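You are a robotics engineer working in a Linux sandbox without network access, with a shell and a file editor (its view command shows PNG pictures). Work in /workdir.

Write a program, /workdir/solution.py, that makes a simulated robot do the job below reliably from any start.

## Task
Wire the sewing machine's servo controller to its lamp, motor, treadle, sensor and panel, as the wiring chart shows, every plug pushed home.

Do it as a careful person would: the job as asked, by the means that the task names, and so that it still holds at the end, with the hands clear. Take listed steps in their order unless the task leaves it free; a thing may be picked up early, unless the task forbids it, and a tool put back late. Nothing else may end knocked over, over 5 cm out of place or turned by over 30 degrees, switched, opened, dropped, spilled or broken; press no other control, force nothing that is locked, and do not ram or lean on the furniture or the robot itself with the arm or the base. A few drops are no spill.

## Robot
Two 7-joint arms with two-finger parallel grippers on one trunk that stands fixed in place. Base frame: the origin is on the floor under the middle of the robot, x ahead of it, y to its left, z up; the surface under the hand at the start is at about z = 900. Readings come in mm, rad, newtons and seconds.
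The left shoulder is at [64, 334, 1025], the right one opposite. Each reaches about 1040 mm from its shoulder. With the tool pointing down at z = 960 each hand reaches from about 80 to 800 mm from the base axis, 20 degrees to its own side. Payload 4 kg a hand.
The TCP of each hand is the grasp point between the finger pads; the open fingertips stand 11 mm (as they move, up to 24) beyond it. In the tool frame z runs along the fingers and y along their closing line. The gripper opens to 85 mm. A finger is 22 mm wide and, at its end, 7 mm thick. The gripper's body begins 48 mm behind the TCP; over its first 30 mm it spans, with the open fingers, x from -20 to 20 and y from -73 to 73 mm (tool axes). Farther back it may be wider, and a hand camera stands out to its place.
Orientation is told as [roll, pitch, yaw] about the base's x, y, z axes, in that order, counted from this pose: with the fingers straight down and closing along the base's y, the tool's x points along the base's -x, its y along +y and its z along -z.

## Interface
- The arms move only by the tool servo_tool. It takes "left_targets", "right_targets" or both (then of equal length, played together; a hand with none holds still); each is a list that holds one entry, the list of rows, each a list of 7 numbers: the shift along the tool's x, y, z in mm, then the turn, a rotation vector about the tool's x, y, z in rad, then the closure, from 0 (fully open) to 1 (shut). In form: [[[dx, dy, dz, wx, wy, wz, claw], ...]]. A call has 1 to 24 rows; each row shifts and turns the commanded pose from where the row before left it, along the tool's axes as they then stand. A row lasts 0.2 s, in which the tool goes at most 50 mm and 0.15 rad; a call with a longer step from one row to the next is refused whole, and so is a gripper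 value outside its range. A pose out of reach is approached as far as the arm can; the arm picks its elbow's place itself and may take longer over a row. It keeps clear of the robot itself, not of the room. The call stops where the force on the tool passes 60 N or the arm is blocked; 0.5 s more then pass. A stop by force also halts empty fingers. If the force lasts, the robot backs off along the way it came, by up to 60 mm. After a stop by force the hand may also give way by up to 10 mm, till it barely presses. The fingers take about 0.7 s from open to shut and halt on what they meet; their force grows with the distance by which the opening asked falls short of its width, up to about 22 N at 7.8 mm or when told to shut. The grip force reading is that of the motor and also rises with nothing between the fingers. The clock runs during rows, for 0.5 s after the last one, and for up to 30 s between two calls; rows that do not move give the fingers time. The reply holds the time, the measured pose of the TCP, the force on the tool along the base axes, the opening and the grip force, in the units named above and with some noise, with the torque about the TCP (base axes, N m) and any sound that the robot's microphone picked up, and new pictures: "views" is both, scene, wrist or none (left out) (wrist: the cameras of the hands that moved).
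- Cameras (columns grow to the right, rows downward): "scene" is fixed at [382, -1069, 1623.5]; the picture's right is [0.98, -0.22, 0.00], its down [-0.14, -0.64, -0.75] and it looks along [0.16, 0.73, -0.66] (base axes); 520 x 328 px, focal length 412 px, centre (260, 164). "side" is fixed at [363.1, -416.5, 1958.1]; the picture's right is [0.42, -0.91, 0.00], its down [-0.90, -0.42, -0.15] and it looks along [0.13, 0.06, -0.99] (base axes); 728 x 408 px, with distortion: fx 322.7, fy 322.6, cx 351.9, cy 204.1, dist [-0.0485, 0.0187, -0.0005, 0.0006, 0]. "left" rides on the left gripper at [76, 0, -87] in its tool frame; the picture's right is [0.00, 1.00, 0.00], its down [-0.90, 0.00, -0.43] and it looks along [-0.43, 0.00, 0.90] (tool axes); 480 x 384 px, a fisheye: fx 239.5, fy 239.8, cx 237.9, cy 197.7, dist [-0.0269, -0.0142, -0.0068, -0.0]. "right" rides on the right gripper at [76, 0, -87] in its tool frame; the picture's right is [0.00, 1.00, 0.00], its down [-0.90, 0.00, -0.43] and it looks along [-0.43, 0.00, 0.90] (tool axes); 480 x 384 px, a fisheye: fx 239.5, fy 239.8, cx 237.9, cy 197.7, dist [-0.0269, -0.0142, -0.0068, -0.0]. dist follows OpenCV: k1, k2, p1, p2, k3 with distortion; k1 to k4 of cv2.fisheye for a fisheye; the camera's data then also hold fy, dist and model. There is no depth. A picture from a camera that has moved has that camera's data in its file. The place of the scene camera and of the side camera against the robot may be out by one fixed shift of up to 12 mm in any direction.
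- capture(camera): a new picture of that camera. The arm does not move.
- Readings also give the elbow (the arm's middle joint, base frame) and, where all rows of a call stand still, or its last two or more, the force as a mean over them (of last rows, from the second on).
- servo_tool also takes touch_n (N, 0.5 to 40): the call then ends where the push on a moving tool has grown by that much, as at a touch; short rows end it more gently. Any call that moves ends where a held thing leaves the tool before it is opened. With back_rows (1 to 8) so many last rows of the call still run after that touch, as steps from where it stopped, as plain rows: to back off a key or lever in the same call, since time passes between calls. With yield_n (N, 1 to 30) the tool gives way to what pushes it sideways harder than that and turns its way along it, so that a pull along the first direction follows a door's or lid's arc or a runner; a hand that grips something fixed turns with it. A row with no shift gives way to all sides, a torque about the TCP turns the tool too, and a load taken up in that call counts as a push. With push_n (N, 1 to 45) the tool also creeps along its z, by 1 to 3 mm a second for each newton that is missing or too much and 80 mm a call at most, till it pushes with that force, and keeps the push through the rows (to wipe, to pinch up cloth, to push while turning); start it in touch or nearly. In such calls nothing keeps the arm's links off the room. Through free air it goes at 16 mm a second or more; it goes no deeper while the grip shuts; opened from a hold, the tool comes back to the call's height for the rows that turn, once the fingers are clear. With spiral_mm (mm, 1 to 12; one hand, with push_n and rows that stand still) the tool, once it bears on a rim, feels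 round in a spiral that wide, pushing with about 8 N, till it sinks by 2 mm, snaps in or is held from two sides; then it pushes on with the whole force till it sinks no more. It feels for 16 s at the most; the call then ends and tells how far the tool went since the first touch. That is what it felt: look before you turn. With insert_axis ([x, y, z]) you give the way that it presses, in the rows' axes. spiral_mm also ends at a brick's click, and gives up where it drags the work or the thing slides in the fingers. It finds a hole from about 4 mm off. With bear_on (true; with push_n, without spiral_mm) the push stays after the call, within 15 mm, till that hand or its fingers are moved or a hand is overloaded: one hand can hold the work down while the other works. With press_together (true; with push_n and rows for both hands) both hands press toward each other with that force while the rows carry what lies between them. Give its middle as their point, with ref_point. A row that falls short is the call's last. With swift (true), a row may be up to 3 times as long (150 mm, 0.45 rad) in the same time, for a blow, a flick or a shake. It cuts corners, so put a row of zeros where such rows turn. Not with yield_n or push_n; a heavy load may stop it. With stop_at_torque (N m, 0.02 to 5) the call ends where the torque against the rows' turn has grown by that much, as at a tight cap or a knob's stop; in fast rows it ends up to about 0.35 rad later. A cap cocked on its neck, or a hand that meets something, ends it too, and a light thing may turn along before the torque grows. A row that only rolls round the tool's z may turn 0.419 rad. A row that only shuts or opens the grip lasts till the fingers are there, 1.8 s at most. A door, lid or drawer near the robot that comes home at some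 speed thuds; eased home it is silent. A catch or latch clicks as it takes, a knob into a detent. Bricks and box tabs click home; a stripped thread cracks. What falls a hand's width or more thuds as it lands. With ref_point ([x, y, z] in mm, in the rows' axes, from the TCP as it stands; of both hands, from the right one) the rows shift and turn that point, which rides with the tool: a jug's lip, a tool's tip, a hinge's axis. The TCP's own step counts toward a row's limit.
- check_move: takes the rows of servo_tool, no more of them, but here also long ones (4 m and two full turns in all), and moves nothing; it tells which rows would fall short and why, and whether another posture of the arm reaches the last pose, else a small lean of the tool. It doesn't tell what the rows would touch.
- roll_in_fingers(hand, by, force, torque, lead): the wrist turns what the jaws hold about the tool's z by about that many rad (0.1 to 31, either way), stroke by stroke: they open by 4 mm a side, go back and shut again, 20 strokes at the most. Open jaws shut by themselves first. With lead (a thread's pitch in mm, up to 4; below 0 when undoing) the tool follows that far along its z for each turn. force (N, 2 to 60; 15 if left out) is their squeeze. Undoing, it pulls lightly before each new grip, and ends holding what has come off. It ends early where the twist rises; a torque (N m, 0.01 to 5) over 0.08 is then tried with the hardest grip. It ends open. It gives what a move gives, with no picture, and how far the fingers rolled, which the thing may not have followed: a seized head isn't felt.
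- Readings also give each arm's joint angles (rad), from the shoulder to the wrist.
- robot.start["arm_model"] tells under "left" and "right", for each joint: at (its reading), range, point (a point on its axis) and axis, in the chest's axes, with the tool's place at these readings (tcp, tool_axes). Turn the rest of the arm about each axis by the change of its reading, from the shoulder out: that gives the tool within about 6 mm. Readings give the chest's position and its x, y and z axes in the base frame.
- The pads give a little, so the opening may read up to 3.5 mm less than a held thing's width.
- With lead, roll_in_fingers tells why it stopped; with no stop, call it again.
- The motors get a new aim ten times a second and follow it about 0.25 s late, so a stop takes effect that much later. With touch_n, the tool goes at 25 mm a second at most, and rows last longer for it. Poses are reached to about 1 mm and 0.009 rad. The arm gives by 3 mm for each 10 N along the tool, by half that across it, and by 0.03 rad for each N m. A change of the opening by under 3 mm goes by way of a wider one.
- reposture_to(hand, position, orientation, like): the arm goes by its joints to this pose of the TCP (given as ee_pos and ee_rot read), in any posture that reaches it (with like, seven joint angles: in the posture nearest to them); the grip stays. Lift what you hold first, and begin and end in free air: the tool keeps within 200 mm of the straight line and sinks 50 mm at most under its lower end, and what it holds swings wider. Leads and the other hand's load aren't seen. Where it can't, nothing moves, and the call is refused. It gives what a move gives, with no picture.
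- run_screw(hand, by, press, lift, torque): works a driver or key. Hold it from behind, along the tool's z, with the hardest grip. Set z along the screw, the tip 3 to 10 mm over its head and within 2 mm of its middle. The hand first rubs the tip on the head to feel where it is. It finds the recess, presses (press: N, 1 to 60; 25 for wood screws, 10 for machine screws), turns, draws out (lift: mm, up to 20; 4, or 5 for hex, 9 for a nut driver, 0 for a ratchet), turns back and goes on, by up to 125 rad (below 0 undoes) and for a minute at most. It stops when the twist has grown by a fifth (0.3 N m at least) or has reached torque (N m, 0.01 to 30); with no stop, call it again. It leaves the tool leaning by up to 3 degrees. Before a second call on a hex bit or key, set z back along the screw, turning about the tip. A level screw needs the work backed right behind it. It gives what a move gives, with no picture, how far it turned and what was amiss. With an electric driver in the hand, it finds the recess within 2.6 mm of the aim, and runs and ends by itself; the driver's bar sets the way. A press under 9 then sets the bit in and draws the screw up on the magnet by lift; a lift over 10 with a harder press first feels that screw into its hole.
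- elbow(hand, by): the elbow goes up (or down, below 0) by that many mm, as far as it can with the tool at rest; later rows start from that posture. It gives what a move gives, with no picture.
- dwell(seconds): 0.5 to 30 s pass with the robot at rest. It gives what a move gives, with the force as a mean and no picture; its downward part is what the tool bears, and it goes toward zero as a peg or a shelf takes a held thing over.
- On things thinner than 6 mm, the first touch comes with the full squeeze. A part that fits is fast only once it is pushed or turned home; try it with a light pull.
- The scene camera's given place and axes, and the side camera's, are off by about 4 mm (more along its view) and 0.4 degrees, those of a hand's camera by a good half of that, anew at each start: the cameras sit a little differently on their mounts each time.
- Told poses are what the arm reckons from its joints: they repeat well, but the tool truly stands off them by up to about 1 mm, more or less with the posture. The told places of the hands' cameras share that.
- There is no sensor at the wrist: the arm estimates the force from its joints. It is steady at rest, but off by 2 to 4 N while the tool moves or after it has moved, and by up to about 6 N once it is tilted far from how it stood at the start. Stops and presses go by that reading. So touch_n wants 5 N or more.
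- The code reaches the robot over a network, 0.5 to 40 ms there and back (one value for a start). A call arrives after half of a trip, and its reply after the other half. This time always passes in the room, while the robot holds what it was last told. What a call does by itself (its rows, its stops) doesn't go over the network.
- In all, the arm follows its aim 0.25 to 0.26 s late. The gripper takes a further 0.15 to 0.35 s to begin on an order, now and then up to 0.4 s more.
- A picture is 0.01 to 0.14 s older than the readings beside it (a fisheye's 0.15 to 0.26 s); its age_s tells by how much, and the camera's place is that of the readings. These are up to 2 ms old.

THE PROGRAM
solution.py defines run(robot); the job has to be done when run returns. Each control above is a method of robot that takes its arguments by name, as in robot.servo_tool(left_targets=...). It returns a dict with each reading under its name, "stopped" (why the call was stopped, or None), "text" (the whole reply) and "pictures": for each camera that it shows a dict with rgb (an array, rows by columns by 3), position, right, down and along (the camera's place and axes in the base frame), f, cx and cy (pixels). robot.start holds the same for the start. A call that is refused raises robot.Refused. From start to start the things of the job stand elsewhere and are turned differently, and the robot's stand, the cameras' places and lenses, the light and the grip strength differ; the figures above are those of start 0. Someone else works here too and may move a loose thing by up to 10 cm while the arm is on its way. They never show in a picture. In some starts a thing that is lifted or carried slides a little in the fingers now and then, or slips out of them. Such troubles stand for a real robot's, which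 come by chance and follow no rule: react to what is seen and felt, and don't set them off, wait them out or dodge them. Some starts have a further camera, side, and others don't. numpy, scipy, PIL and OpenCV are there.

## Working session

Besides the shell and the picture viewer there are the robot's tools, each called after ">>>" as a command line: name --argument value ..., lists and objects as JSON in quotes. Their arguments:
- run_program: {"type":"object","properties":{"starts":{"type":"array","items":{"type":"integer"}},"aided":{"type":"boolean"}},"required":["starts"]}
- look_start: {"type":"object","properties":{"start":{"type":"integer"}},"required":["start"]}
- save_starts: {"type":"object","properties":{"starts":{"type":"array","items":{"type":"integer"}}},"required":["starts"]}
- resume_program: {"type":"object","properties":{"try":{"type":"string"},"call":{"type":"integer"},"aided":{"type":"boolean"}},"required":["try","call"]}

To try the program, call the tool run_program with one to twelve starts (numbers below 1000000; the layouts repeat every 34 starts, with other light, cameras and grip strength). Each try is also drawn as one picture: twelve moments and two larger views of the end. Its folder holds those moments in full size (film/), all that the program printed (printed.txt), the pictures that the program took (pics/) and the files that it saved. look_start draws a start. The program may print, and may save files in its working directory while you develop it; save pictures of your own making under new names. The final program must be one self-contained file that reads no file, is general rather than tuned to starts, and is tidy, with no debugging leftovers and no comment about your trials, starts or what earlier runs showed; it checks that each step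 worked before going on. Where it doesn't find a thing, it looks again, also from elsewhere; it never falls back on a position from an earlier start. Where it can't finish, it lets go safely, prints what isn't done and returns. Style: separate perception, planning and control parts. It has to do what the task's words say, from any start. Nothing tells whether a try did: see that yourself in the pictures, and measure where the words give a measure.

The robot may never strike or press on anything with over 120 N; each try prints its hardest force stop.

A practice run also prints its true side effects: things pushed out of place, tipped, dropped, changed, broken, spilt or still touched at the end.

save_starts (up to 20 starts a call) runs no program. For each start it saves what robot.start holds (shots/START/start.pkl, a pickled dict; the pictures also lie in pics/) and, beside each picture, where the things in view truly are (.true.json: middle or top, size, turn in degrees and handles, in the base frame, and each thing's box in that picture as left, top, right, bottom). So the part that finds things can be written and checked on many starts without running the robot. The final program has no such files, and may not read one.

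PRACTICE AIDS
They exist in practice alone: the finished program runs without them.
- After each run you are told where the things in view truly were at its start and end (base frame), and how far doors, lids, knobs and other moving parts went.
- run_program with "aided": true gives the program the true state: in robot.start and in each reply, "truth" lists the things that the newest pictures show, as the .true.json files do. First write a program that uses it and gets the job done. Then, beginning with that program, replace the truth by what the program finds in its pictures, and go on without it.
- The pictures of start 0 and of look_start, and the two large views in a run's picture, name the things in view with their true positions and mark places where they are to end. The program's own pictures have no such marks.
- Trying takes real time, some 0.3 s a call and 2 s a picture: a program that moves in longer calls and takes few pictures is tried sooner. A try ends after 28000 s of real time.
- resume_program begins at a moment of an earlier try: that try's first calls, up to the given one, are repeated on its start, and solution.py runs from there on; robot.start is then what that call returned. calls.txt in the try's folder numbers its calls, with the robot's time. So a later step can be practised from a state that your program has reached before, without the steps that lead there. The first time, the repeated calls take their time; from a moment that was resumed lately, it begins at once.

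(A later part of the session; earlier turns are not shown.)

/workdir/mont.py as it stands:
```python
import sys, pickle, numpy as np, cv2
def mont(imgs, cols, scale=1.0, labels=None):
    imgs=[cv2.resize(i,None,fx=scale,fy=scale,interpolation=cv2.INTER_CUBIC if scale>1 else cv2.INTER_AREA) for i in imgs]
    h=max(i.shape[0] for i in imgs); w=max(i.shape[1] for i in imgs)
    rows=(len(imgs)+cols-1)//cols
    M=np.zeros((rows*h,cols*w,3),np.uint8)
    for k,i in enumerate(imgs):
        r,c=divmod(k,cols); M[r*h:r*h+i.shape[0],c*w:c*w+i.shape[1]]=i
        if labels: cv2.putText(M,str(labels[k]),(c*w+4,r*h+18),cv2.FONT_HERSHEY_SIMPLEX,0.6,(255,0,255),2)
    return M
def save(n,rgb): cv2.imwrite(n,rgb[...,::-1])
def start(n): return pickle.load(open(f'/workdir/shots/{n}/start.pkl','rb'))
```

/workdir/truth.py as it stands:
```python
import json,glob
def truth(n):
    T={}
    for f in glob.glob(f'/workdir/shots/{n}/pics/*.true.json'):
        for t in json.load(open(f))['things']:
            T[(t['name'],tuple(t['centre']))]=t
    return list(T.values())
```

```bash
cd /workdir && cat src/d_control.py; cat build.py; cat dev/lib.py dev/show.py
```

```text
# ======================================================================================
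# Control
# ======================================================================================

FULL_OPENING = 85.2
NO_MOVE = np.zeros(3)
# A posture of the right arm in which its wrist has room to turn both ways.
WORK_POINT = np.array([420.0, -320.0, 1180.0])
WORK_POSTURE = [-1.73, 0.3, -2.11, 1.69, -2.74, -1.29, -0.41]
ELBOW_SWING = 0.65
GENTLE = 8.0                # the push at which a move among the leads stops
ARM_STIFFNESS = 2.3         # N for each mm, toward the fronts
AIM_OFFSETS = [(0.0, 0.0), (0.0, 1.5), (0.0, -1.5), (1.3, 0.0), (-1.3, 0.0)]
LOG, SAID, STATES = [], [], {}  #DBG
NAIVE, RESUME, START = False, None, None  #DBG


class Trouble(Exception):
    """A step that did not work."""


class Arm:
    """One arm, moved by its grip point."""

    def __init__(self, robot, side):
        self.robot, self.side = robot, side
        self.opening = FULL_OPENING
        model = robot.start["arm_model"][side]
        self.shoulder = np.add(model["point"][1], robot.start["chest position"])
        self.wrist_depth = np.linalg.norm(np.subtract(model["tcp"], model["point"][5]))
        self.note(robot.start)

    def note(self, reply):
        def reading(name):
            return np.array(reply[f"{self.side}_{name}"], float)

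        self.axes = Rotation.from_euler("xyz", reading("ee_rot")).as_matrix() @ POINTING_DOWN
        self.point = reading("ee_pos") + GRIP_DEPTH * self.axes[:, 2]
        self.force = reading("force")
        self.width = float(reading("gripper_width"))
        self.elbow = reading("elbow")
        self.text = reply.get("text", "")
        self.stopped = reply.get("stopped")
        self.reply = reply  #DBG
        self.calls = getattr(self, "calls", -1) + 1  #DBG
        for line in self.text.split("\n") if self.calls else []:  #DBG
            if not line.startswith(("clock", "left_", "right_", "chest", "pictures", "truth", "right joints", "left joints", "stopped")) and "snap" not in line: say("   >>", line[:200])  #DBG
        say.clock = reply["clock"]  #DBG

    def shift(self, shift=NO_MOVE, rotation=NO_MOVE, step=40.0, rest=0, **options):
        """Shifts the grip point in a straight line and turns the hand about it."""
        count = max(1, math.ceil(max(np.linalg.norm(shift) / step, np.linalg.norm(rotation) / 0.14)))
        closure = 1.0 - self.opening / FULL_OPENING
        rows, axes = [], self.axes
        for _ in range(count):
            turned = turn(rotation / count) @ axes
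            stride = shift / count - GRIP_DEPTH * (turned[:, 2] - axes[:, 2])
            rows.append([*(stride @ axes), *(rotation / count @ axes), closure])
            axes = turned
        rows = np.array(rows + [[0.0] * 6 + [closure]] * rest).tolist()
        for first in range(0, len(rows), 24):
            targets = {f"{self.side}_targets": [rows[first:first + 24]]}
            self.note(self.robot.servo_tool(**targets, **options))
            if self.stopped:
                break

    def go(self, point, axes=None, **options):
        axes = self.axes if axes is None else axes
        self.shift(point - self.point, turn_between(self.axes, axes), **options)
        if self.stopped:
            raise Trouble(f"the {self.side} arm was stopped: {self.stopped}")

    def is_at(self, point, axes, within):
        return (np.linalg.norm(point - self.point) < within
                and np.linalg.norm(turn_between(self.axes, axes)) < 0.02 * within)

    def settle(self, point, axes, within=0.6):
        """Goes there and corrects what the arm falls short by."""
        for _ in range(4):
            if self.is_at(point, axes, within):
                return
            self.go(point, axes, step=15.0, rest=1)
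        if not self.is_at(point, axes, 4.0):
            raise Trouble(f"the {self.side} arm does not reach {point.round()}")

    def travel(self, point, axes, **options):
        """Goes there in short legs, between which the elbow is kept swung outward."""
        start, start_axes = self.point, self.axes
        rotation = turn_between(start_axes, axes)
        legs = math.ceil(max(np.linalg.norm(point - start) / 130.0, np.linalg.norm(rotation) / 0.7, 1))
        for share in np.arange(1, legs + 1) / legs:
            self.tend_elbow()
            self.go(start + share * (point - start), turn(share * rotation) @ start_axes,
                    rest=int(share == 1), **options)
        self.settle(point, axes, within=4.0)

    def tend_elbow(self):
        reach = unit(self.point - (GRIP_DEPTH + self.wrist_depth) * self.axes[:, 2] - self.shoulder)
        top = unit(UP - reach * reach[2])
        up, out = np.array([top, np.cross(reach, top)]) @ (self.elbow - self.shoulder)
        swing = math.atan2(out, up)
        if abs(swing - ELBOW_SWING) > 0.28 and swing > 0.0:
            rise = (math.hypot(up, out) * math.cos(ELBOW_SWING) - up) * top[2]
            self.note(self.robot.elbow(hand=self.side, by=float(rise)))
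        if swing <= 0.15: say("SWING", swing)  #DBG

    def take_work_posture(self):
        self.note(self.robot.reposture_to(hand=self.side, position=WORK_POINT.tolist(),
                                          orientation=[0.0, -LEAN, 0.0], like=WORK_POSTURE))

    def set_opening(self, opening):
        self.opening = opening
        self.shift(rest=3)

    def picture(self, label=""):
        reply = self.robot.capture(camera=self.side)
        self.calls += 1  #DBG
        LOG.append((label, reply["pictures"][self.side], self.point, self.axes, reply.get("truth"), self.calls + 1))  #DBG
        return reply["pictures"][self.side]

    def own(self, plug):
        """A plug's pose in the hand's axes; placed() is the inverse."""
        return Plug(plug.colour, (plug.centre - self.point) @ self.axes, self.axes.T @ plug.axes)

    @staticmethod
    def squared(held):
        """The held plug once the pads have centred it and turned it flat against them."""
        forward = unit(held.axes[:, 0] * [1, 0, 1])
        left = np.array([0.0, 1.0, 0.0])
        return Plug(held.colour, held.centre * [1, 0, 1], np.array([forward, left, np.cross(forward, left)]).T)

    def placed(self, held):
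        return Plug(held.colour, self.point + self.axes @ held.centre, self.axes @ held.axes)


def say(*what):  #DBG
    SAID.append("[%5.0f #%d] " % (getattr(say, "clock", 0), len(LOG)) + " ".join(map(str, what)))  #DBG


class Wirer:
    """The steps of the job, and what is known of the bench."""

    def __init__(self, robot):
        self.robot = robot
        self.arm = Arm(robot, "right")
        self.mount = np.zeros(6)
        self.row = None
        self.wiring = {}
        self.done = set()
        self.loose = []
        self.failures = {socket: 0 for socket in SOCKETS}
        self.held = None

    # ------------------------------------------------------------ looking

    def view(self, label=""):
        if self.row: STATES[self.arm.calls + 1] = self.state()  #DBG
        return View(self.arm.picture(label), self.mount)

    def state(self):  #DBG
        return dict(row=(self.row.origin.tolist(), float(self.row.yaw)), mount=self.mount.tolist(), done=[s.name for s in self.done])  #DBG

    def at_height(self, point, height):
        return np.array([point[0], point[1], self.row.table_z + height])

    def go_over(self, before, left, height, heading=0.0, lean=LEAN):
        self.arm.travel(self.at_height(self.row.point(before, left), height),
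                        hand_axes(self.row.yaw + heading, lean))

    def get_ready(self):
        Arm(self.robot, "left").go(np.array([360.0, 330.0, 1210.0]), hand_axes(0.5, 0.0))
        self.arm.take_work_posture()

    def find_devices(self):
        for x, y in ((420, -320), (400, -270), (400, -370), (470, -300), (350, -340)):
            self.arm.travel(np.array([x, y, 1130.0]), hand_axes(0.0))
            self.row = find_row(self.view("row"))
            if self.row:
                return
        raise Trouble("the controller was not found")

    def read_wiring(self):
        for before, left, height, lean in ((170, 0, 260, 0.9), (200, -60, 280, 1.0), (130, 60, 250, 0.8)):
            self.go_over(before, left, height, lean=lean)
            colours = read_chart(self.view("chart"), self.row)
            if colours:
                self.wiring = wiring_from(colours)
                return
        raise Trouble("the chart could not be read")

    def survey(self):
        pictures = []
        for place in ((160, 220, 175), (70, 255, 92), (75, 170, 92, -0.6), (65, 60, 92), (160, 0, 175),
                      (75, -100, 92, 0.6), (65, -210, 92), (65, -300, 92), (160, -220, 175)):
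            self.go_over(*place)
            pictures.append(self.arm.picture("survey"))
        self.row, self.mount, seen = calibrate(pictures, self.row)
        say("seen", len(seen))  #DBG
        for picture in pictures[::4]:
            self.remember(View(picture, self.mount))

    def wanted(self):
        """The colours of the sockets that are still empty."""
        return [colour for socket, colour in self.wiring.items() if socket not in self.done]

    def remember(self, view):
        """Brings the list of loose plugs up to date, and returns those in the view."""
        found = find_lying_plugs(view, self.row, set(self.wanted()))
        found.sort(key=lambda plug: -plug.support)
        old = sorted(self.loose, key=lambda plug: bool(view.shows(view.project(plug.centre), 0.1)))
        self.loose = []
        for plug in found + old:
            twins = [other for other in self.loose if other.colour == plug.colour]
            if (len(twins) < self.wanted().count(plug.colour)
                    and all(np.linalg.norm(twin.centre - plug.centre) > 17 for twin in twins)):
                self.loose.append(plug)
        return found

    def look_round(self):
        self.loose = []
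        lefts = [220, 0, -220]
        for left in lefts if self.row.place_of(self.arm.point)[1] > 0 else lefts[::-1]:
            self.go_over(160, left, 175)
            self.remember(self.view("round"))

    def look_closely(self, plug):
        """Looks at a lying plug from both sides and from behind; returns it and the cables round it."""
        views = []
        side = math.copysign(45.0, (self.arm.point - plug.centre) @ self.row.axes[:, 1])
        for offset in (side, -side):
            before, left, _ = self.row.place_of(plug.centre)
            self.go_over(max(before, 45.0), left + offset, TRAVEL_HEIGHT)
            views.append(self.view("side"))
            found = [other for other in self.remember(views[-1]) if other.colour == plug.colour]
            plug = min(found, key=lambda other: np.linalg.norm(other.centre - plug.centre), default=plug)
        axes = hand_axes(plug.heading)
        hover = self.above(plug.point(-1.5), axes)
        if not hand_fits(hover, axes, fixed_things(self.row, self.done)):
            raise Trouble(f"there is no room for the hand over the {plug.colour} plug")
        self.arm.travel(self.at_height(hover, CARRY_HEIGHT + 15), axes)
        views.append(self.view("hover"))
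        plug = fit_lying_plug(views, plug)
        plug = fit_plug(views, plug, [2, 2, 1, 0.1, 0.1, 0.1], reaches=(2.5, 2.0))
        latest = fit_plug(views[-1:], plug, [1, 1, 0.2, 0.01, 0.01, 0.03], reaches=(2.0,))
        say("hover", self.row.place_of(plug.centre), np.degrees(Rotation.from_matrix(plug.axes).as_euler("xyz")), round(plug.support, 2), round(latest.support, 2), latest.centre - plug.centre)  #DBG
        if latest.support < 0.4:
            raise Trouble(f"the {plug.colour} plug is not where it was")
        return plug, find_cables(views, plug, self.row.table_z)

    # ------------------------------------------------------------ taking and putting down

    def above(self, point, axes):
        """The point at the carrying height from which the fingers point at this one."""
        return point + axes[:, 2] * (self.row.table_z + CARRY_HEIGHT - point[2]) / axes[2, 2]

    def take(self, plug, grasp):
        arm = self.arm
        entry, *rest = grasp.path
        arm.opening = 0.0 if grasp.sweeps else NARROW_OPENING
        arm.go(self.above(entry, grasp.axes), grasp.axes, step=20, rest=3 * grasp.sweeps)
        arm.go(entry - 14 * grasp.axes[:, 2], grasp.axes, step=12)
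        arm.go(entry, grasp.axes, step=4, touch_n=GENTLE)
        for point in rest:
            if not arm.is_at(point, grasp.axes, 1.0):
                arm.go(point, grasp.axes, step=5, touch_n=GENTLE)
            if arm.opening < NARROW_OPENING:
                arm.set_opening(NARROW_OPENING)
        if rest: self.view("down")  #DBG
        arm.set_opening(0.0)
        say("shut", arm.width, arm.force, arm.point - grasp.path[-1])  #DBG
        self.loose = [other for other in self.loose if np.linalg.norm(other.centre - plug.centre) > 15]
        if not 17.0 < arm.width < 20.5:
            raise Trouble(f"the fingers did not shut on the {plug.colour} plug alone")
        self.held = arm.squared(arm.own(plug))
        if grasp.retreat:
            arm.go(arm.point - grasp.retreat * plug.axes[:, 0] + 1.5 * UP, step=5, touch_n=GENTLE)
        arm.go(self.at_height(arm.point, CARRY_HEIGHT), step=5, touch_n=GENTLE)
        self.check_grip(self.view("lifted"))

    def check_grip(self, view):
        """Measures anew how the plug sits in the fingers."""
        guess = self.arm.placed(self.held)
        plug = fit_held_plug(view, guess)
        share = other_colour_share(view, plug)
        say("grip", self.arm.width, (plug.centre - guess.centre) @ guess.axes, np.degrees(turn_between(guess.axes, plug.axes) @ guess.axes), round(plug.support, 2), "other", round(share, 2))  #DBG
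        if self.arm.width < 14.0 or plug.support < 0.4:
            raise Trouble(f"the {plug.colour} plug has slipped")
        self.held = self.arm.own(plug)
        if share > 0.08:
            raise Trouble(f"another cable lies on the {plug.colour} plug")

    def put_down(self):
        arm = self.arm
        spot = free_spot(arm.point, self.loose, self.wiring, self.done, self.row)
        point, axes = pose_for(self.held, spot.centre + 1.5 * UP, spot.axes)
        point[2] = max(point[2], self.row.table_z + GRIP_HEIGHT + 1.0)
        arm.go(self.at_height(point, max(CARRY_HEIGHT, arm.point[2] - self.row.table_z)), axes,
               step=5, touch_n=GENTLE)
        arm.go(point, axes, step=5, touch_n=GENTLE)

    def let_go(self):
        """Puts down what the hand holds, opens it and raises it."""
        arm = self.arm
        if self.held and arm.width > 14.0:
            try:
                self.back_off()
                self.put_down()
            except Trouble as trouble:
                print(trouble)
        self.held = None
        arm.set_opening(max(NARROW_OPENING, arm.width + 6))
        arm.shift((self.row.table_z + TRAVEL_HEIGHT - arm.point[2]) / arm.axes[2, 2] * arm.axes[:, 2], step=12)

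    def back_off(self):
        before, left, above = self.row.place_of(self.arm.point)
        if before < TRAVEL_BEFORE - 20:
            self.arm.go(self.row.point(TRAVEL_BEFORE - 20, left, above), step=5)

    # ------------------------------------------------------------ plugging in

    def carry_to(self, socket):
        arm, row = self.arm, self.row
        axes = pose_for(self.held, NO_MOVE, row.axes)[1]
        before, left, _ = row.place_of(arm.point)
        if before < TRAVEL_BEFORE - 10:
            arm.go(self.at_height(row.point(TRAVEL_BEFORE, left), CARRY_HEIGHT), step=5, touch_n=GENTLE)
        arm.travel(self.at_height(row.point(TRAVEL_BEFORE, socket.left), CARRY_HEIGHT), axes, touch_n=GENTLE)

    def line_up(self, socket):
        """Holds the plug before the socket; returns the socket's mouth as the same picture shows it."""
        arm, row, connector = self.arm, self.row, socket.connector
        centre = row.point(BODY[0] + connector.length + STANDOFF, socket.left)
        arm.go(*pose_for(self.held, centre, row.axes), step=8, rest=1)
        view = self.view("standoff")
        self.check_grip(view)
        mouth = find_socket(view, row, socket, 2.5,
                            (min(9.0, connector.width / 2 + 4), connector.height / 2 + 2.5))
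        say("socket", None if mouth is None else mouth - row.mouth(socket), round(find_socket.score, 2))  #DBG
        return row.mouth(socket) if mouth is None else mouth

    def push_home(self, mouth, length):
        """Pushes the held plug in until it snaps and bears; tells whether it did."""
        arm, inward = self.arm, self.row.axes[:, 0]
        arm.settle(*pose_for(self.held, mouth - (BODY[0] + length + 3.0) * inward, self.row.axes))
        say("ready", arm.placed(self.held).point(BODY[0] + length) - mouth)  #DBG
        unloaded = arm.force
        snapped = False
        trace = []  #DBG
        for stride in [7.5, length - 3.0] + [2.5] * 7:
            felt = arm.force - unloaded
            sideways = felt - inward * (felt @ inward)
            arm.shift(stride * inward + 0.1 * sideways * (np.linalg.norm(sideways) > 3), step=2.5)
            snapped |= "snap" in arm.text
            push = (unloaded - arm.force) @ inward
            gap = (mouth - arm.placed(self.held).point(BODY[0])) @ inward
            trace.append("%.1f/%.0f%s" % (gap, push, "*" * ("snap" in arm.text)))  #DBG
            if arm.stopped or push > (15 if snapped else 9 if gap > length - 1.5 else 26):
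                break
        say("push", " ".join(trace), arm.force - unloaded, arm.placed(self.held).point(BODY[0]) - mouth)  #DBG
        arm.shift(-push / ARM_STIFFNESS * inward, step=4)
        return snapped

    def plug_in(self, socket):
        arm, row = self.arm, self.row
        for left, up in AIM_OFFSETS:
            mouth = self.line_up(socket) + row.axes @ [0.0, left, up]
            if self.push_home(mouth, socket.connector.length):
                break
            arm.shift(-(socket.connector.length + 5) * row.axes[:, 0], step=4)
        else:
            raise Trouble(f"the {self.held.colour} plug does not go into {socket.name}")
        self.held = None
        self.done.add(socket)
        arm.set_opening(NARROW_OPENING)
        arm.go(arm.point - 65 * arm.axes[:, 2], step=15)

    def wire(self, plug, socket):
        say("JOB", plug.colour, socket.name, self.row.place_of(plug.centre)[:2], round(math.degrees(plug.heading)))  #DBG
        plug, cables = self.look_closely(plug)
        grasps = plan_grasps(plug, cables, fixed_things(self.row, self.done), self.row.table_z)
        if not grasps:
            raise Trouble(f"the {plug.colour} plug is covered")
        g = grasps[0]; say("grasp", len(cables), len(grasps), "entry", (g.path[0] - plug.centre) @ plug.axes, "h", round(g.path[-1][2] - self.row.table_z, 1), "sweeps" * g.sweeps, "retreat", round(g.retreat), "merit", round(g.merit, 1))  #DBG
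        self.take(plug, grasps[0])
        self.carry_to(socket)
        self.plug_in(socket)

    def inspect(self):
        """Looks at the seated plugs, and strikes off those that are not home."""
        for left in (245, 60, -50, -215, -320):
            self.go_over(80, left, TRAVEL_HEIGHT)
            view = self.view("inspect")
            for socket in list(self.done):
                if abs(socket.left - left) < 62:
                    home = self.row.seated(socket, self.wiring[socket])
                    plug = fit_plug([view], home, [4, 1.5, 0.4, 0.02, 0.02, 0.05])
                    say("seat", socket.name, (plug.centre - home.centre) @ home.axes, round(plug.support, 2))  #DBG
                    if plug.support < 0.3:
                        self.done.remove(socket)

    def reluctance(self, plug, socket):
        if NAIVE: return 10 * ["red", "yellow", "green", "orange", "blue"].index(plug.colour) + 15 * self.failures[socket]  #DBG
        return 1.0 * self.failures[socket] + np.linalg.norm(plug.centre - self.arm.point) / 3000

    def work(self):
        if RESUME:  #DBG
            self.row = Row(np.array(RESUME["row"][0]), RESUME["row"][1]); self.mount = np.array(RESUME["mount"])  #DBG
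            self.done = {s for s in SOCKETS if s.name in RESUME["done"]}; self.wiring = wiring_from(["yellow", "red", "green", "orange", "blue"])  #DBG
            self.arm.opening = self.arm.width; self.let_go(); self.look_round()  #DBG
            return self.loop()  #DBG
        self.get_ready()
        self.find_devices()
        self.read_wiring()
        self.survey()
        self.loop()

    def loop(self):
        troubles = 0
        while troubles < 4:
            if not self.wanted():
                self.inspect()
                if not self.wanted():
                    break
            job = next_job(self.loose, self.wiring, self.done, self.row, self.reluctance)
            try:
                if not job:
                    raise Trouble("no loose plug is in sight")
                self.wire(*job)
            except Trouble as trouble:
                say("TROUBLE", trouble)  #DBG
                troubles += 1
                if job:
                    self.failures[job[1]] += 1
                self.let_go()
                self.look_round()
        print("open:", self.wanted(), "troubles", troubles)


def run(robot):
    np.set_printoptions(precision=1, suppress=True, linewidth=200)  #DBG
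    if "arm_model" not in robot.start: robot.start.update(START)  #DBG
    wirer = Wirer(robot)
    try:
        wirer.work()
    finally:
        pickle.dump(dict(log=LOG, states=STATES, row=wirer.row and (wirer.row.origin, wirer.row.yaw), mount=wirer.mount, start={k: robot.start[k] for k in ("arm_model", "chest position")}), open("log.pkl", "wb"))  #DBG
        open("say.txt", "w").write("\n".join(SAID) + "\n")  #DBG
        print(*[line for line in SAID if "TROUBLE" in line or ">>" in line][:12], sep="\n")  #DBG
import sys, glob, re, pickle
import numpy as np
text = ''.join(open(f).read() for f in sorted(glob.glob('/workdir/src/[a-z]_*.py')))
args = dict(a.split('=') for a in sys.argv[1:] if '=' in a)
if 'final' in sys.argv:
    text = ''.join(l for l in text.splitlines(True) if not l.rstrip().endswith('#DBG'))
    text = text.replace(', label=""', '').replace('picture(label)', 'picture()')
    text = re.sub(r'\.(view|picture)\("\w+"\)', r'.\1()', text)
    text = re.sub(r'\n{4,}', '\n\n\n', text)
    text = re.sub(r'\n\n\n(?=    )', '\n\n', text)
else:
    resume = start = None
    if 'run' in args:
        D = pickle.load(open(glob.glob(f"/workdir/runs/{args['run']}*/log.pkl")[0], 'rb'))
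        call = int(args['call'])
        resume = D['states'][min(D['states'], key=lambda k: abs(k - call))]
        start = D['start']
    text = text.replace('NAIVE, RESUME, START = False, None, None', f"NAIVE, RESUME, START = {'naive' in sys.argv}, {resume!r}, {start!r}")
compile(text, 'solution.py', 'exec')
open('/workdir/solution.py', 'w').write(text)
print(len(text.splitlines()), 'lines')
import sys
sys.path.insert(0,'/workdir')
from mont import *
from truth import *
import glob
exec(''.join(open(f).read() for f in sorted(glob.glob('/workdir/src/[a-c]*.py'))))
say=print
np.set_printoptions(precision=2,suppress=True,linewidth=200)
def draw_plug(V,plugs,scale=6,half=45):
    c=V.project(plugs[0].centre).round().astype(int)
    M=np.array([[-scale,0,scale*(c[0]+half)],[0,-scale,scale*(c[1]+half)]],float)
    im=cv2.warpAffine(V.picture['rgb'],M,(2*half*scale,)*2,flags=cv2.INTER_CUBIC)
    for p,col in zip(plugs,[(255,255,255),(255,0,255),(0,255,255)]):
        P,_,_=outline(V,p)
        for u in V.project(p.centre+P@p.axes.T): cv2.circle(im,tuple((M@np.r_[u,1]).round().astype(int).tolist()),1,col,-1)
    return im
def load(run):
    D=pickle.load(open(glob.glob(f'/workdir/runs/{run}*/log.pkl')[0],'rb'))
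    return D['log'],Row(*D['row']),D['mount']
def draw_cloud(plug,cables,table_z,extra=(),scale=3):
    im=np.full((200*scale,140*scale,3),40,np.uint8)
    A=heading_axes(plug.heading)
    def px(p):
        l=(p-plug.centre)@A; return (int((70-l[1])*scale),int((75-l[0])*scale))
    for p in cables[np.argsort(cables[:,2])]:
        h=p[2]-table_z; c=(110,110,110) if h<=11 else tuple(int(v) for v in cv2.applyColorMap(np.uint8([[min(255,(h-11)*5.5)]]),cv2.COLORMAP_JET)[0,0,::-1])
        cv2.circle(im,px(p),2,c,-1)
    cv2.rectangle(im,px(plug.centre+A@[15,9.5,0]),px(plug.centre+A@[-15,-9.5,0]),(255,255,255),1); cv2.line(im,px(plug.point(-15)),px(plug.point(-29)),(255,255,255),3)
    for p in extra: cv2.circle(im,px(p),3,(255,0,255),-1)
    return im
import sys
from mont import *
run=sys.argv[1]; import glob
L=pickle.load(open(glob.glob(f'/workdir/runs/{run}*/log.pkl')[0],'rb'))['log']
idx=[]
for a in sys.argv[2].split(','):
    if '-' in a: i,j=a.split('-'); idx+=range(int(i),int(j)+1)
    elif a.isdigit(): idx.append(int(a))
    else: idx+=[i+1 for i,l in enumerate(L) if l[0]==a]
idx=[i for i in idx if i<=len(L)]
sc=float(sys.argv[3]) if len(sys.argv)>3 else 1.0
cols=int(sys.argv[4]) if len(sys.argv)>4 else 3
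save('/workdir/v/a.png',mont([L[i-1][1]['rgb'][::-1,::-1] for i in idx],cols,sc,['%d %s c%d'%(i,L[i-1][0],L[i-1][5]) for i in idx]))
```

View /workdir/start0/pics/000_side.png

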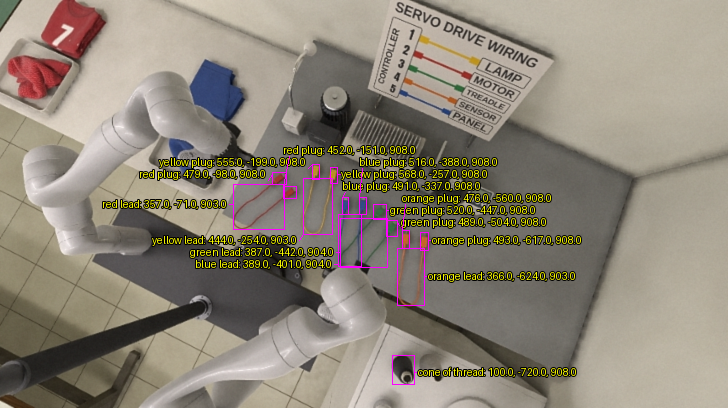

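```bash
cd /workdir && ls runs runs/011_start0 dev && cat runs/011_start20/say.txt | head -120; nproc; free -g
```

```text
dev:
base.py
base2.py
cal0.pkl
cam.py
kin.py
lib.py
show.py
sock.py
t1.py
t_ba.py
t_bias.py
t_col.py
t_hand.py
t_ik.py
t_order.py
t_plug.py

runs:
003_start0
004_start0
005_start0
006_start0
007_start0
007_start20
007_start21
007_start4
008_start0
008_start20
008_start21
008_start4
009_start0
009_start20
010_start0
011_start0
011_start13
011_start20
011_start33

runs/011_start0:
calls.txt
film
film.png
log.pkl
pics
printed.txt
say.txt
solution.py
[    0 #0]    >> left joints allow a turn about the tool's z of: [0.349, -5.585]
[   28 #4] SWING 0.13286705781591945
[   48 #13] calib [ 2.6 -1.1 -3.3] [0.1 0.2 0.2] Row(origin=array([ 544.9, -267. ,  947.4]), yaw=np.float64(-0.0014058576001224313)) rms 0.28555379803567243 [4, 4, 6, 6, 6, 4]
[   48 #13] seen 10
[   48 #13] JOB red port 2 [ 80.4 283.6] 30
[   57 #13] SWING 0.07251403873182817
[   63 #16] hover [ 79.6 284.5 -40.4] [-0.4  0.4 29.3] 0.98 1.0 [-0.2 -0.1  0. ]
[   63 #16] grasp 1700 41 entry [-1.5 -0.   1.7] h 8.7  retreat 0 merit 7.0
[   70 #16] shut 19.1 [-1.3  0.7 -0.3] [ 0.7 -0.3  1.1]
[   73 #17] grip 19.1 [0.3 0.6 0. ] [ 0.6 -1.4 -0.7] 0.91 other 0.0
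[   85 #18] grip 18.7 [-0.8  0.9  0.2] [-0.2 -0.1  0.8] 0.98 other 0.0
[   85 #18] socket [0.  0.2 0.2] 0.98
[   88 #18] ready [-3.   0.2 -0.4]
[   92 #18] push 6.3/5 3.9/11 0.2/9* 0.1/13 -0.1/18 [-18.4  -0.6   3.8] [0.1 0.7 0.1]
[   97 #18] JOB red motor [110.  336.8] 29
[  104 #21] hover [108.9 331.3 -38.8] [-4.5  1.4 59.7] 0.77 0.99 [-0.1  0.  -0. ]
[  104 #21] grasp 1 41 entry [-1.5 -0.1  0.7] h 9.2  retreat 0 merit 7.0
[  110 #21] shut 18.7 [0.6 1.3 2.1] [-0.4  0.5 -0.2]
[  113 #22] grip 18.7 [-0.   0.8 -1.2] [ 0.  -0.  -0.1] 1.0 other 0.0
[  123 #23] grip 19.1 [ 0.3 -0.   0.3] [ 0.  -2.1  0.3] 0.92 other 0.0
[  123 #23] socket [0.  0.3 0.3] 0.8
[  125 #23] ready [-2.7  0.   0.3]
[  130 #23] push 6.6/7 2.6/10 0.2/9* 0.2/12 0.1/19 [-18.9  -5.8   4.5] [-0.1 -0.1 -0. ]
[  134 #23] JOB yellow port 1 [ 67.  119.9] -3
[  140 #26] hover [ 66.7 118.2 -39.4] [-1.  -3.3 -2.8] 0.93 0.97 [ 0.1 -0.   0. ]
[  140 #26] grasp 3425 41 entry [-1.5 -0.   0.8] h 8.7  retreat 0 merit 7.0
[  146 #26] shut 18.7 [-0.8  2.6 -1.4] [-0.2  0.   0.5]
[  149 #27] grip 18.7 [ 0.6  1.1 -0.5] [ 0.4  1.9 -0.6] 0.95 other 0.0
[  153 #28] grip 18.7 [-0.3  0.3  0.1] [-0.2  0.4  0.4] 0.95 other 0.0
[  153 #28] socket [-0.  -0.2  0.2] 0.96
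[  156 #28] ready [-2.6 -0.1 -0.5]
[  161 #28] push 7.4/3 2.1/9* 0.8/10 0.7/15 0.7/22 [-21.6  -1.2   5. ] [-0.7  0.7  0.5]
[  166 #28] JOB yellow lamp [ 63.3 177.3] -3
[  170 #31] hover [ 64.1 178.6 -39.4] [-0.1  0.6 -2.3] 0.81 0.74 [-0.7 -0.1 -0. ]
[  170 #31] grasp 3920 15 entry [ -1.7 -12.   16.1] h 11.5 sweeps retreat 36 merit 4.0
[  180 #32] shut 19.1 [-0.1  1.5  0.4] [-0.4  0.8  0.4]
[  185 #33] grip 19.1 [0.8 1.  0.1] [ 0.5 -1.3 -0.1] 0.91 other 0.0
[  192 #34] grip 19.1 [ 0.6  0.5 -0.4] [-0.1 -0.1  0.8] 0.94 other 0.0
[  192 #34] socket [0.  0.3 0.3] 0.98
[  194 #34] ready [-3.  0. -0.]
[  198 #34] push 7.4/4 3.2/8 0.8/9* 0.8/12 0.7/17 [-17.   -3.8   0.5] [-0.7  0.6 -0.1]
[  203 #34] JOB green treadle [ 157.  -126.3] -9
[  213 #37] hover [ 157.  -127.6  -39.6] [-1.6 -0.9 -9.2] 0.92 0.99 [ 0.   0.1 -0. ]
[  213 #37] grasp 4301 41 entry [-1.5 -0.   1. ] h 8.7  retreat 0 merit 7.0
[  219 #37] shut 19.1 [0.1 0.1 1. ] [-0.1  0.   0.1]
[  222 #38] grip 19.1 [ 0.4  0.7 -0.2] [ 0.2  0.3 -0.3] 0.83 other 0.0
[  229 #39] grip 18.7 [ 0.3  0.7 -0. ] [ 0.1 -0.   1. ] 0.86 other 0.0
[  229 #39] socket [-0.  -0.2  0.5] 0.96
[  233 #39] ready [-2.5  0.7  0.7]
[  238 #39] push 9.1/5 3.7/11 -0.2/9* -0.1/15 -0.3/21 [-20.9   1.7   3.1] [ 0.3  0.6 -0.1]
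[  243 #39] JOB green port 3 [141.9 -70.8] -5
[  248 #42] hover [140.4 -69.9 -39.7] [0.6 0.4 1.7] 0.77 1.0 [-0.2  0.1 -0. ]
[  248 #42] grasp 2299 24 entry [-1.6 -3.8 16.5] h 11.5 sweeps retreat 30 merit 4.3
[  258 #43] shut 19.1 [1.5 1.7 0.5] [-0.3  0.3  0.3]
[  262 #44] grip 19.1 [12.5  1.  -1.1] [-0.4 -5.2 -0.3] 0.88 other 0.0
[  270 #45] grip 19.1 [-0.1  0.  -0.2] [ 0.1 -0.7 -0.1] 0.94 other 0.0
[  270 #45] socket [0.  0.  0.2] 0.99
[  272 #45] ready [-3.1 -0.5 -0. ]
[  279 #45] push 9.0/-0 3.1/7 2.1/9 -0.3/10 -2.0/13* -2.0/17 [-17.1   2.5   3.6] [ 2.   0.4 -0.9]
[  283 #45] JOB orange sensor [ 162.9 -247.6] -23
[  290 #48] hover [ 163.5 -248.9  -39. ] [ -0.6  -2.  -22. ] 0.99 1.0 [ 0.4 -0.1  0.1]
[  290 #48] grasp 2948 39 entry [-1.5 -0.   0.8] h 9.0  retreat 0 merit 7.0
[  296 #48] shut 19.1 [2.  2.1 1.8] [-0.  -0.4 -0.2]
[  299 #49] grip 19.1 [ 0.6  1.  -0.7] [ 0.2  1.6 -0.5] 0.98 other 0.0
[  305 #50] grip 18.7 [-0.2  0.1  0.5] [-0.2  0.3  0.3] 0.97 other 0.0
[  305 #50] socket [0.  0.3 0.1] 0.91
[  306 #50] ready [-3.   0.6 -0.2]
[  311 #50] push 10.8/2 1.9/7* 0.6/9 0.6/13 0.6/18 [-17.7   0.4   4.5] [-0.6  0.1  0.7]
[  315 #50] JOB orange port 4 [ 151.7 -193.1] -19
[  320 #53] hover [ 105.2 -167.3  -40.1] [-1.   0.7 29.1] 0.91 0.99 [-0.3 -0.1  0. ]
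[  320 #53] grasp 639 18 entry [-43.6  -0.1   3.8] h 11.5  retreat 60 merit 4.3
[  328 #54] shut 19.1 [ 1.8  1.  -0.4] [0.7 0.1 0.2]
[  334 #55] grip 19.1 [-0.1  0.9 -0.1] [ 0.6 -0.9 -0.6] 0.94 other 0.0
[  347 #56] grip 18.7 [-0.   0.2  0.6] [-0.2  0.1  0.2] 0.98 other 0.0
[  347 #56] socket [0.  0.3 0.3] 0.99
[  349 #56] ready [-2.7 -0.6  0.1]
[  354 #56] push 9.8/2 1.3/7* -0.1/10 -0.2/13 -0.2/18 [-17.5   1.1   2.8] [ 0.2 -0.   0.2]
[  359 #56] JOB blue port 5 [81.7  9.6] 45
[  364 #59] hover [ 84.   14.4 -40.3] [-0.3 -0.6 18.4] 0.88 1.0 [ 0.2 -0.6 -0. ]
[  364 #59] grasp 4950 14 entry [-1.3 -0.1 17. ] h 11.5 sweeps retreat 0 merit 4.5
[  373 #60] shut 18.7 [1.8 3.9 1.9] [ 0.3 -1.   0.1]
[  376 #61] grip 18.7 [ 0.8  1.2 -0. ] [-0.1 -0.3  0.3] 0.89 other 0.0
[  383 #62] grip 18.7 [ 0.2  0.1 -0.4] [-0.1 -0.2  0.1] 0.89 other 0.0
[  383 #62] socket [-0.  -0.   0.7] 0.99
[  384 #62] ready [-2.8 -0.1 -0.3]
[  388 #62] push 5.9/6 3.6/13 0.3/9* -0.3/16 [-15.5   2.3   2.1] [ 0.3  0.5 -0.9]
[  392 #62] JOB blue panel [ 65.7 -40.5] 12
[  397 #65] hover [ 56.1 -48.2 -39.1] [-2.6  3.2 45.4] 0.77 0.86 [-0.4 -0.2 -0. ]
[  397 #65] TROUBLE the blue plug is covered
[  412 #67] SWING 0.14173763481689947
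[  414 #68] JOB blue panel [ 56.3 -47.9] 44
[  423 #71] hover [ 55.6 -48.1 -39.3] [-3.8  2.7 45.6] 0.72 0.83 [-0.4 -0.3 -0. ]
[  423 #71] TROUBLE the blue plug is covered
[  438 #73] SWING 0.138799525841808
[  439 #74] JOB blue panel [ 56.7 -46.2] 46
[  448 #77] hover [ 55.9 -48.2 -39. ] [-3.4  5.  45.2] 0.7 0.84 [-0.4 -0.  -0. ]
[  448 #77] TROUBLE the blue plug is covered
[  465 #79] SWING 0.013339025894130704
[  466 #80] JOB blue panel [ 56.7 -46.1] 47
[  476 #83] hover [ 55.8 -47.9 -38.4] [-2.7  2.8 45.3] 0.67 0.68 [-0.7 -0.4 -0. ]
[  476 #83] TROUBLE the blue plug is covered
[  491 #85] SWING 0.13903078919349046
2
               total        used        free      shared  buff/cache   available
Mem:               3           0           3           0           0           3
Swap:              0           0           0
```

```bash
cd /workdir && export PYTHONPATH=/workdir/dev:$PYTHONPATH && python dev/show.py 011_start20 57-65,66-68 0.7 4 && cat runs/011_start13/say.txt | grep -E "JOB|TROUBLE|grasp|hover|>>"
```

```text
[    0 #0]    >> left joints allow a turn about the tool's z of: [0.349, -5.585]
[   44 #12] JOB red motor [ 87.7 332.4] -16
[   59 #15] hover [ 85.7 332.1 -39.7] [  1.5  -0.6 -17.3] 1.0 1.0 [ 0.1 -0.2  0. ]
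[   59 #15] grasp 1864 41 entry [-1.5  0.   1.1] h 8.7  retreat 0 merit 7.0
[   88 #17] JOB red port 2 [103.8 275.2] -17
[   95 #20] hover [ 78.7 264.5 -38.8] [-1.8  0.9 55.2] 0.93 0.99 [-0.8 -1.2 -0. ]
[   95 #20] grasp 2380 36 entry [-1.5 -0.   0.7] h 9.2  retreat 0 merit 7.0
[  125 #22] JOB yellow port 1 [ 95.7 123.6] 35
[  131 #25] hover [ 94.  123.4 -38.2] [ 0.9  1.8 44.8] 0.81 0.58 [-0.3 -0.4 -0. ]
[  131 #25] grasp 4055 11 entry [ -2.  -27.7  16.4] h 12.6 sweeps retreat 36 merit 3.4
[  147 #27] TROUBLE another cable lies on the yellow plug
[  168 #30] JOB yellow lamp [131.8 171.3] 34
[  178 #33] hover [131.1 172.8 -39.2] [-0.3  0.3 33.6] 0.99 1.0 [-0.2 -0.1  0. ]
[  178 #33] grasp 3587 36 entry [-1.5 -0.   0.7] h 8.8  retreat 0 merit 7.0
[  205 #35] JOB green port 3 [  87.8 -131.9] 1
[  213 #38] hover [  88.3 -132.5  -38.5] [-0.9 -0.3  1.3] 0.95 1.0 [ 0.1  0.  -0. ]
[  213 #38] grasp 7101 30 entry [-1.5 -0.   0.7] h 9.5  retreat 0 merit 7.0
[  242 #40] JOB green treadle [  86.1 -192. ] 1
[  247 #43] hover [  88.7 -194.1  -39.1] [-0.7 -1.2  3.8] 0.68 0.99 [0.5 1.3 0. ]
[  247 #43] grasp 1705 41 entry [-1.5 -0.   0.7] h 8.9  retreat 0 merit 7.0
[  270 #45] JOB yellow port 1 [93.6 66. ] -56
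[  277 #48] hover [ 94.   66.4 -39.8] [ -4.6   0.4 -56.4] 0.67 0.58 [ 0.1  0.  -0. ]
[  277 #48] grasp 2304 15 entry [ -1.6 -21.3  14.8] h 11.5 sweeps retreat 36 merit 3.7
[  293 #50] TROUBLE another cable lies on the yellow plug
[  312 #53] JOB orange sensor [ 202.  -170.7] 7
[  318 #56] hover [ 202.3 -170.4  -39.1] [-0.1 -0.1  6.8] 1.0 1.0 [-0.3 -0.   0. ]
[  318 #56] grasp 5281 21 entry [-1.5 -0.  16. ] h 11.7 sweeps retreat 0 merit 4.5
[  349 #59] JOB orange port 4 [ 197.9 -124.8] -3
[  356 #62] hover [ 198. -124.  -39.] [ 2.  -0.5 -2.3] 0.89 0.93 [ 0.  -0.2  0. ]
[  356 #62] grasp 2892 6 entry [ -1.3 -31.4  17.1] h 11.8 sweeps retreat 36 merit 3.2
[  364 #62]    >> stopped in row 3 (right hand): the force on the tool changed by as much as was asked; the commanded pose now lies on the row's line, as far along as the tool got
[  366 #62] TROUBLE the right arm was stopped: stopped in row 3 (right hand): the force on the tool changed by as much as was asked; the commanded pose now lies on the row's line, as far along as the tool got
[  379 #65] JOB blue panel [ 84.2 -84. ] 29
[  387 #68] hover [ 84.1 -84.8 -39.5] [ 1.3 -0.3 30.4] 0.91 0.99 [-0.9 -0.7 -0.1]
[  387 #68] grasp 3576 40 entry [-1.5  0.   0.9] h 8.7  retreat 0 merit 7.0
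[  424 #70] JOB blue port 5 [113.2 -31.6] 29
[  432 #73] hover [103.8 -12.8 -39.7] [-3.3  2.2 58. ] 0.96 0.99 [-0.6 -0.7 -0. ]
[  432 #73] grasp 549 36 entry [-7.6 -0.2  3.6] h 8.7  retreat 0 merit 5.8
[  459 #76] JOB yellow port 1 [135.   88.9] -45
[  468 #79] hover [134.8  89.3 -40.6] [  3.1  -1.  -45.3] 0.87 0.7 [ 0.1 -0.3  0. ]
[  468 #79] grasp 1896 24 entry [4.6 0.3 4.7] h 8.7  retreat 0 merit 4.9
[  494 #82] JOB orange port 4 [ 141.7 -141.7] 63
[  504 #85] hover [ 141.9 -144.4  -39.8] [-4.8  3.7 59.8] 0.5 0.27 [-0.3 -0.3  0. ]
[  504 #85] TROUBLE the orange plug is not where it was
```

View /workdir/v/a.png

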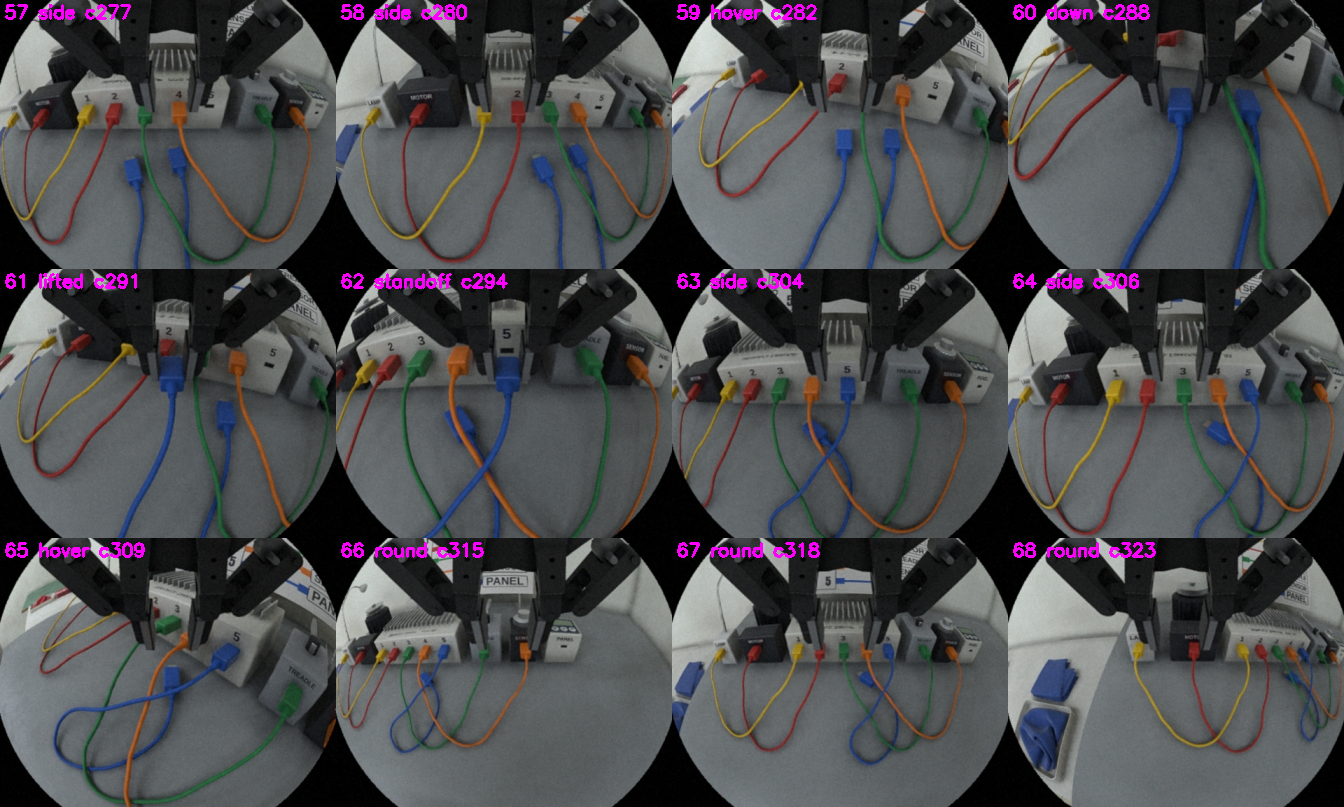

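```bash
cd /workdir && cat truth.py mont.py dev/t_order.py
```

```text
import json,glob
def truth(n):
    T={}
    for f in glob.glob(f'/workdir/shots/{n}/pics/*.true.json'):
        for t in json.load(open(f))['things']:
            T[(t['name'],tuple(t['centre']))]=t
    return list(T.values())
import sys, pickle, numpy as np, cv2
def mont(imgs, cols, scale=1.0, labels=None):
    imgs=[cv2.resize(i,None,fx=scale,fy=scale,interpolation=cv2.INTER_CUBIC if scale>1 else cv2.INTER_AREA) for i in imgs]
    h=max(i.shape[0] for i in imgs); w=max(i.shape[1] for i in imgs)
    rows=(len(imgs)+cols-1)//cols
    M=np.zeros((rows*h,cols*w,3),np.uint8)
    for k,i in enumerate(imgs):
        r,c=divmod(k,cols); M[r*h:r*h+i.shape[0],c*w:c*w+i.shape[1]]=i
        if labels: cv2.putText(M,str(labels[k]),(c*w+4,r*h+18),cv2.FONT_HERSHEY_SIMPLEX,0.6,(255,0,255),2)
    return M
def save(n,rgb): cv2.imwrite(n,rgb[...,::-1])
def start(n): return pickle.load(open(f'/workdir/shots/{n}/start.pkl','rb'))
from lib import *
import functools
def layout(n):
    T=[t for t in truth(n) if 'plug' in t['name']]
    P=[lying_plug(t['name'].split()[0],t['centre'][:2],np.radians(t['yaw']+90),900) for t in T]
    x=min([f for f in (545,595,645) if f>=max(p.centre[0] for p in P)+35] or [645])
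    m=np.mean([p.centre[1] for p in P])-12
    y=min((-268,-318,-368),key=lambda v:abs(v-m))
    return P,Row(np.array([x,y,947.3]))
LEN=385
def curve(a,b):
    t=np.linspace(0,1,40)[:,None]
    pa,pb=a.point(-29)[:2],b.point(-29)[:2]
    for h in np.arange(20,400,10):
        c=(1-t)**3*pa+3*(1-t)**2*t*a.point(-29-h)[:2]+3*(1-t)*t**2*b.point(-29-h)[:2]+t**3*pb
        if np.linalg.norm(np.diff(c,axis=0),axis=1).sum()>=LEN: break
    return c
def block(c,p):
    d=min(np.linalg.norm(c-p.point(s)[:2],axis=1).min() for s in (-8,15))
    return 1/(1+(d/28)**4)
W=wiring_from(['yellow','red','green','orange','blue'])
tot=[]
for n in range(34):
    P,row=layout(n)
    cols=['red','yellow','green','orange','blue']
    own={c:sorted([p for p in P if p.colour==c],key=lambda p:p.centre[1]) for c in cols}
    socks={c:sorted([s for s in W if W[s]==c],key=lambda s:s.left) for c in cols}
    seat=lambda s:Plug('',row.point(15,s.left),row.axes)
    B={}
    for c in cols:
        for st in [None,(0,0),(1,1),(0,1),(1,0),'done']:
            cv=None if st is None else curve(*map(seat,socks[c])) if st=='done' else curve(own[c][1-st[0]],seat(socks[c][st[1]]))
            for c2 in cols:
                for i in (0,1): B[c,st,c2,i]=0 if cv is None or (c==c2 and (st=='done' or st[0]==i)) else block(cv[20:] if c==c2 else cv,own[c2][i])
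    def solve(inter,cross,fixed=False):
        @functools.cache
        def f(state):
            best=(0,()) if all(s=='done' for s in state) else (99,())
            half=[k for k,s in enumerate(state) if s not in (None,'done')]
            for k,s in enumerate(state):
                if s=='done' or (half and not inter and k not in half): continue
                if fixed and any(x!='done' for x in state[:k]): continue
                for i,j in ([(0,0),(1,1)]+[(0,1),(1,0)]*cross if s is None else [(1-s[0],1-s[1])]):
                    c=sum(B[cols[m],state[m],cols[k],i] for m in range(5))
                    r=f(state[:k]+((i,j) if s is None else 'done',)+state[k+1:])
                    if c+r[0]<best[0]: best=(c+r[0],(cols[k][0]+str(i)+str(j),)+r[1])
            return best
        return f((None,)*5)
    r=[solve(0,0,True),solve(0,0),solve(1,0),solve(1,1)]
    tot.append([x[0] for x in r]); print(n,np.array(tot[-1]),' '.join(r[1][1]),'|',' '.join(r[2][1]))
print(np.mean(tot,0))
c=curve(seat(PORTS[0]),seat(DEVICES[0])); print(row.origin[0]-c[:,0].min())
```

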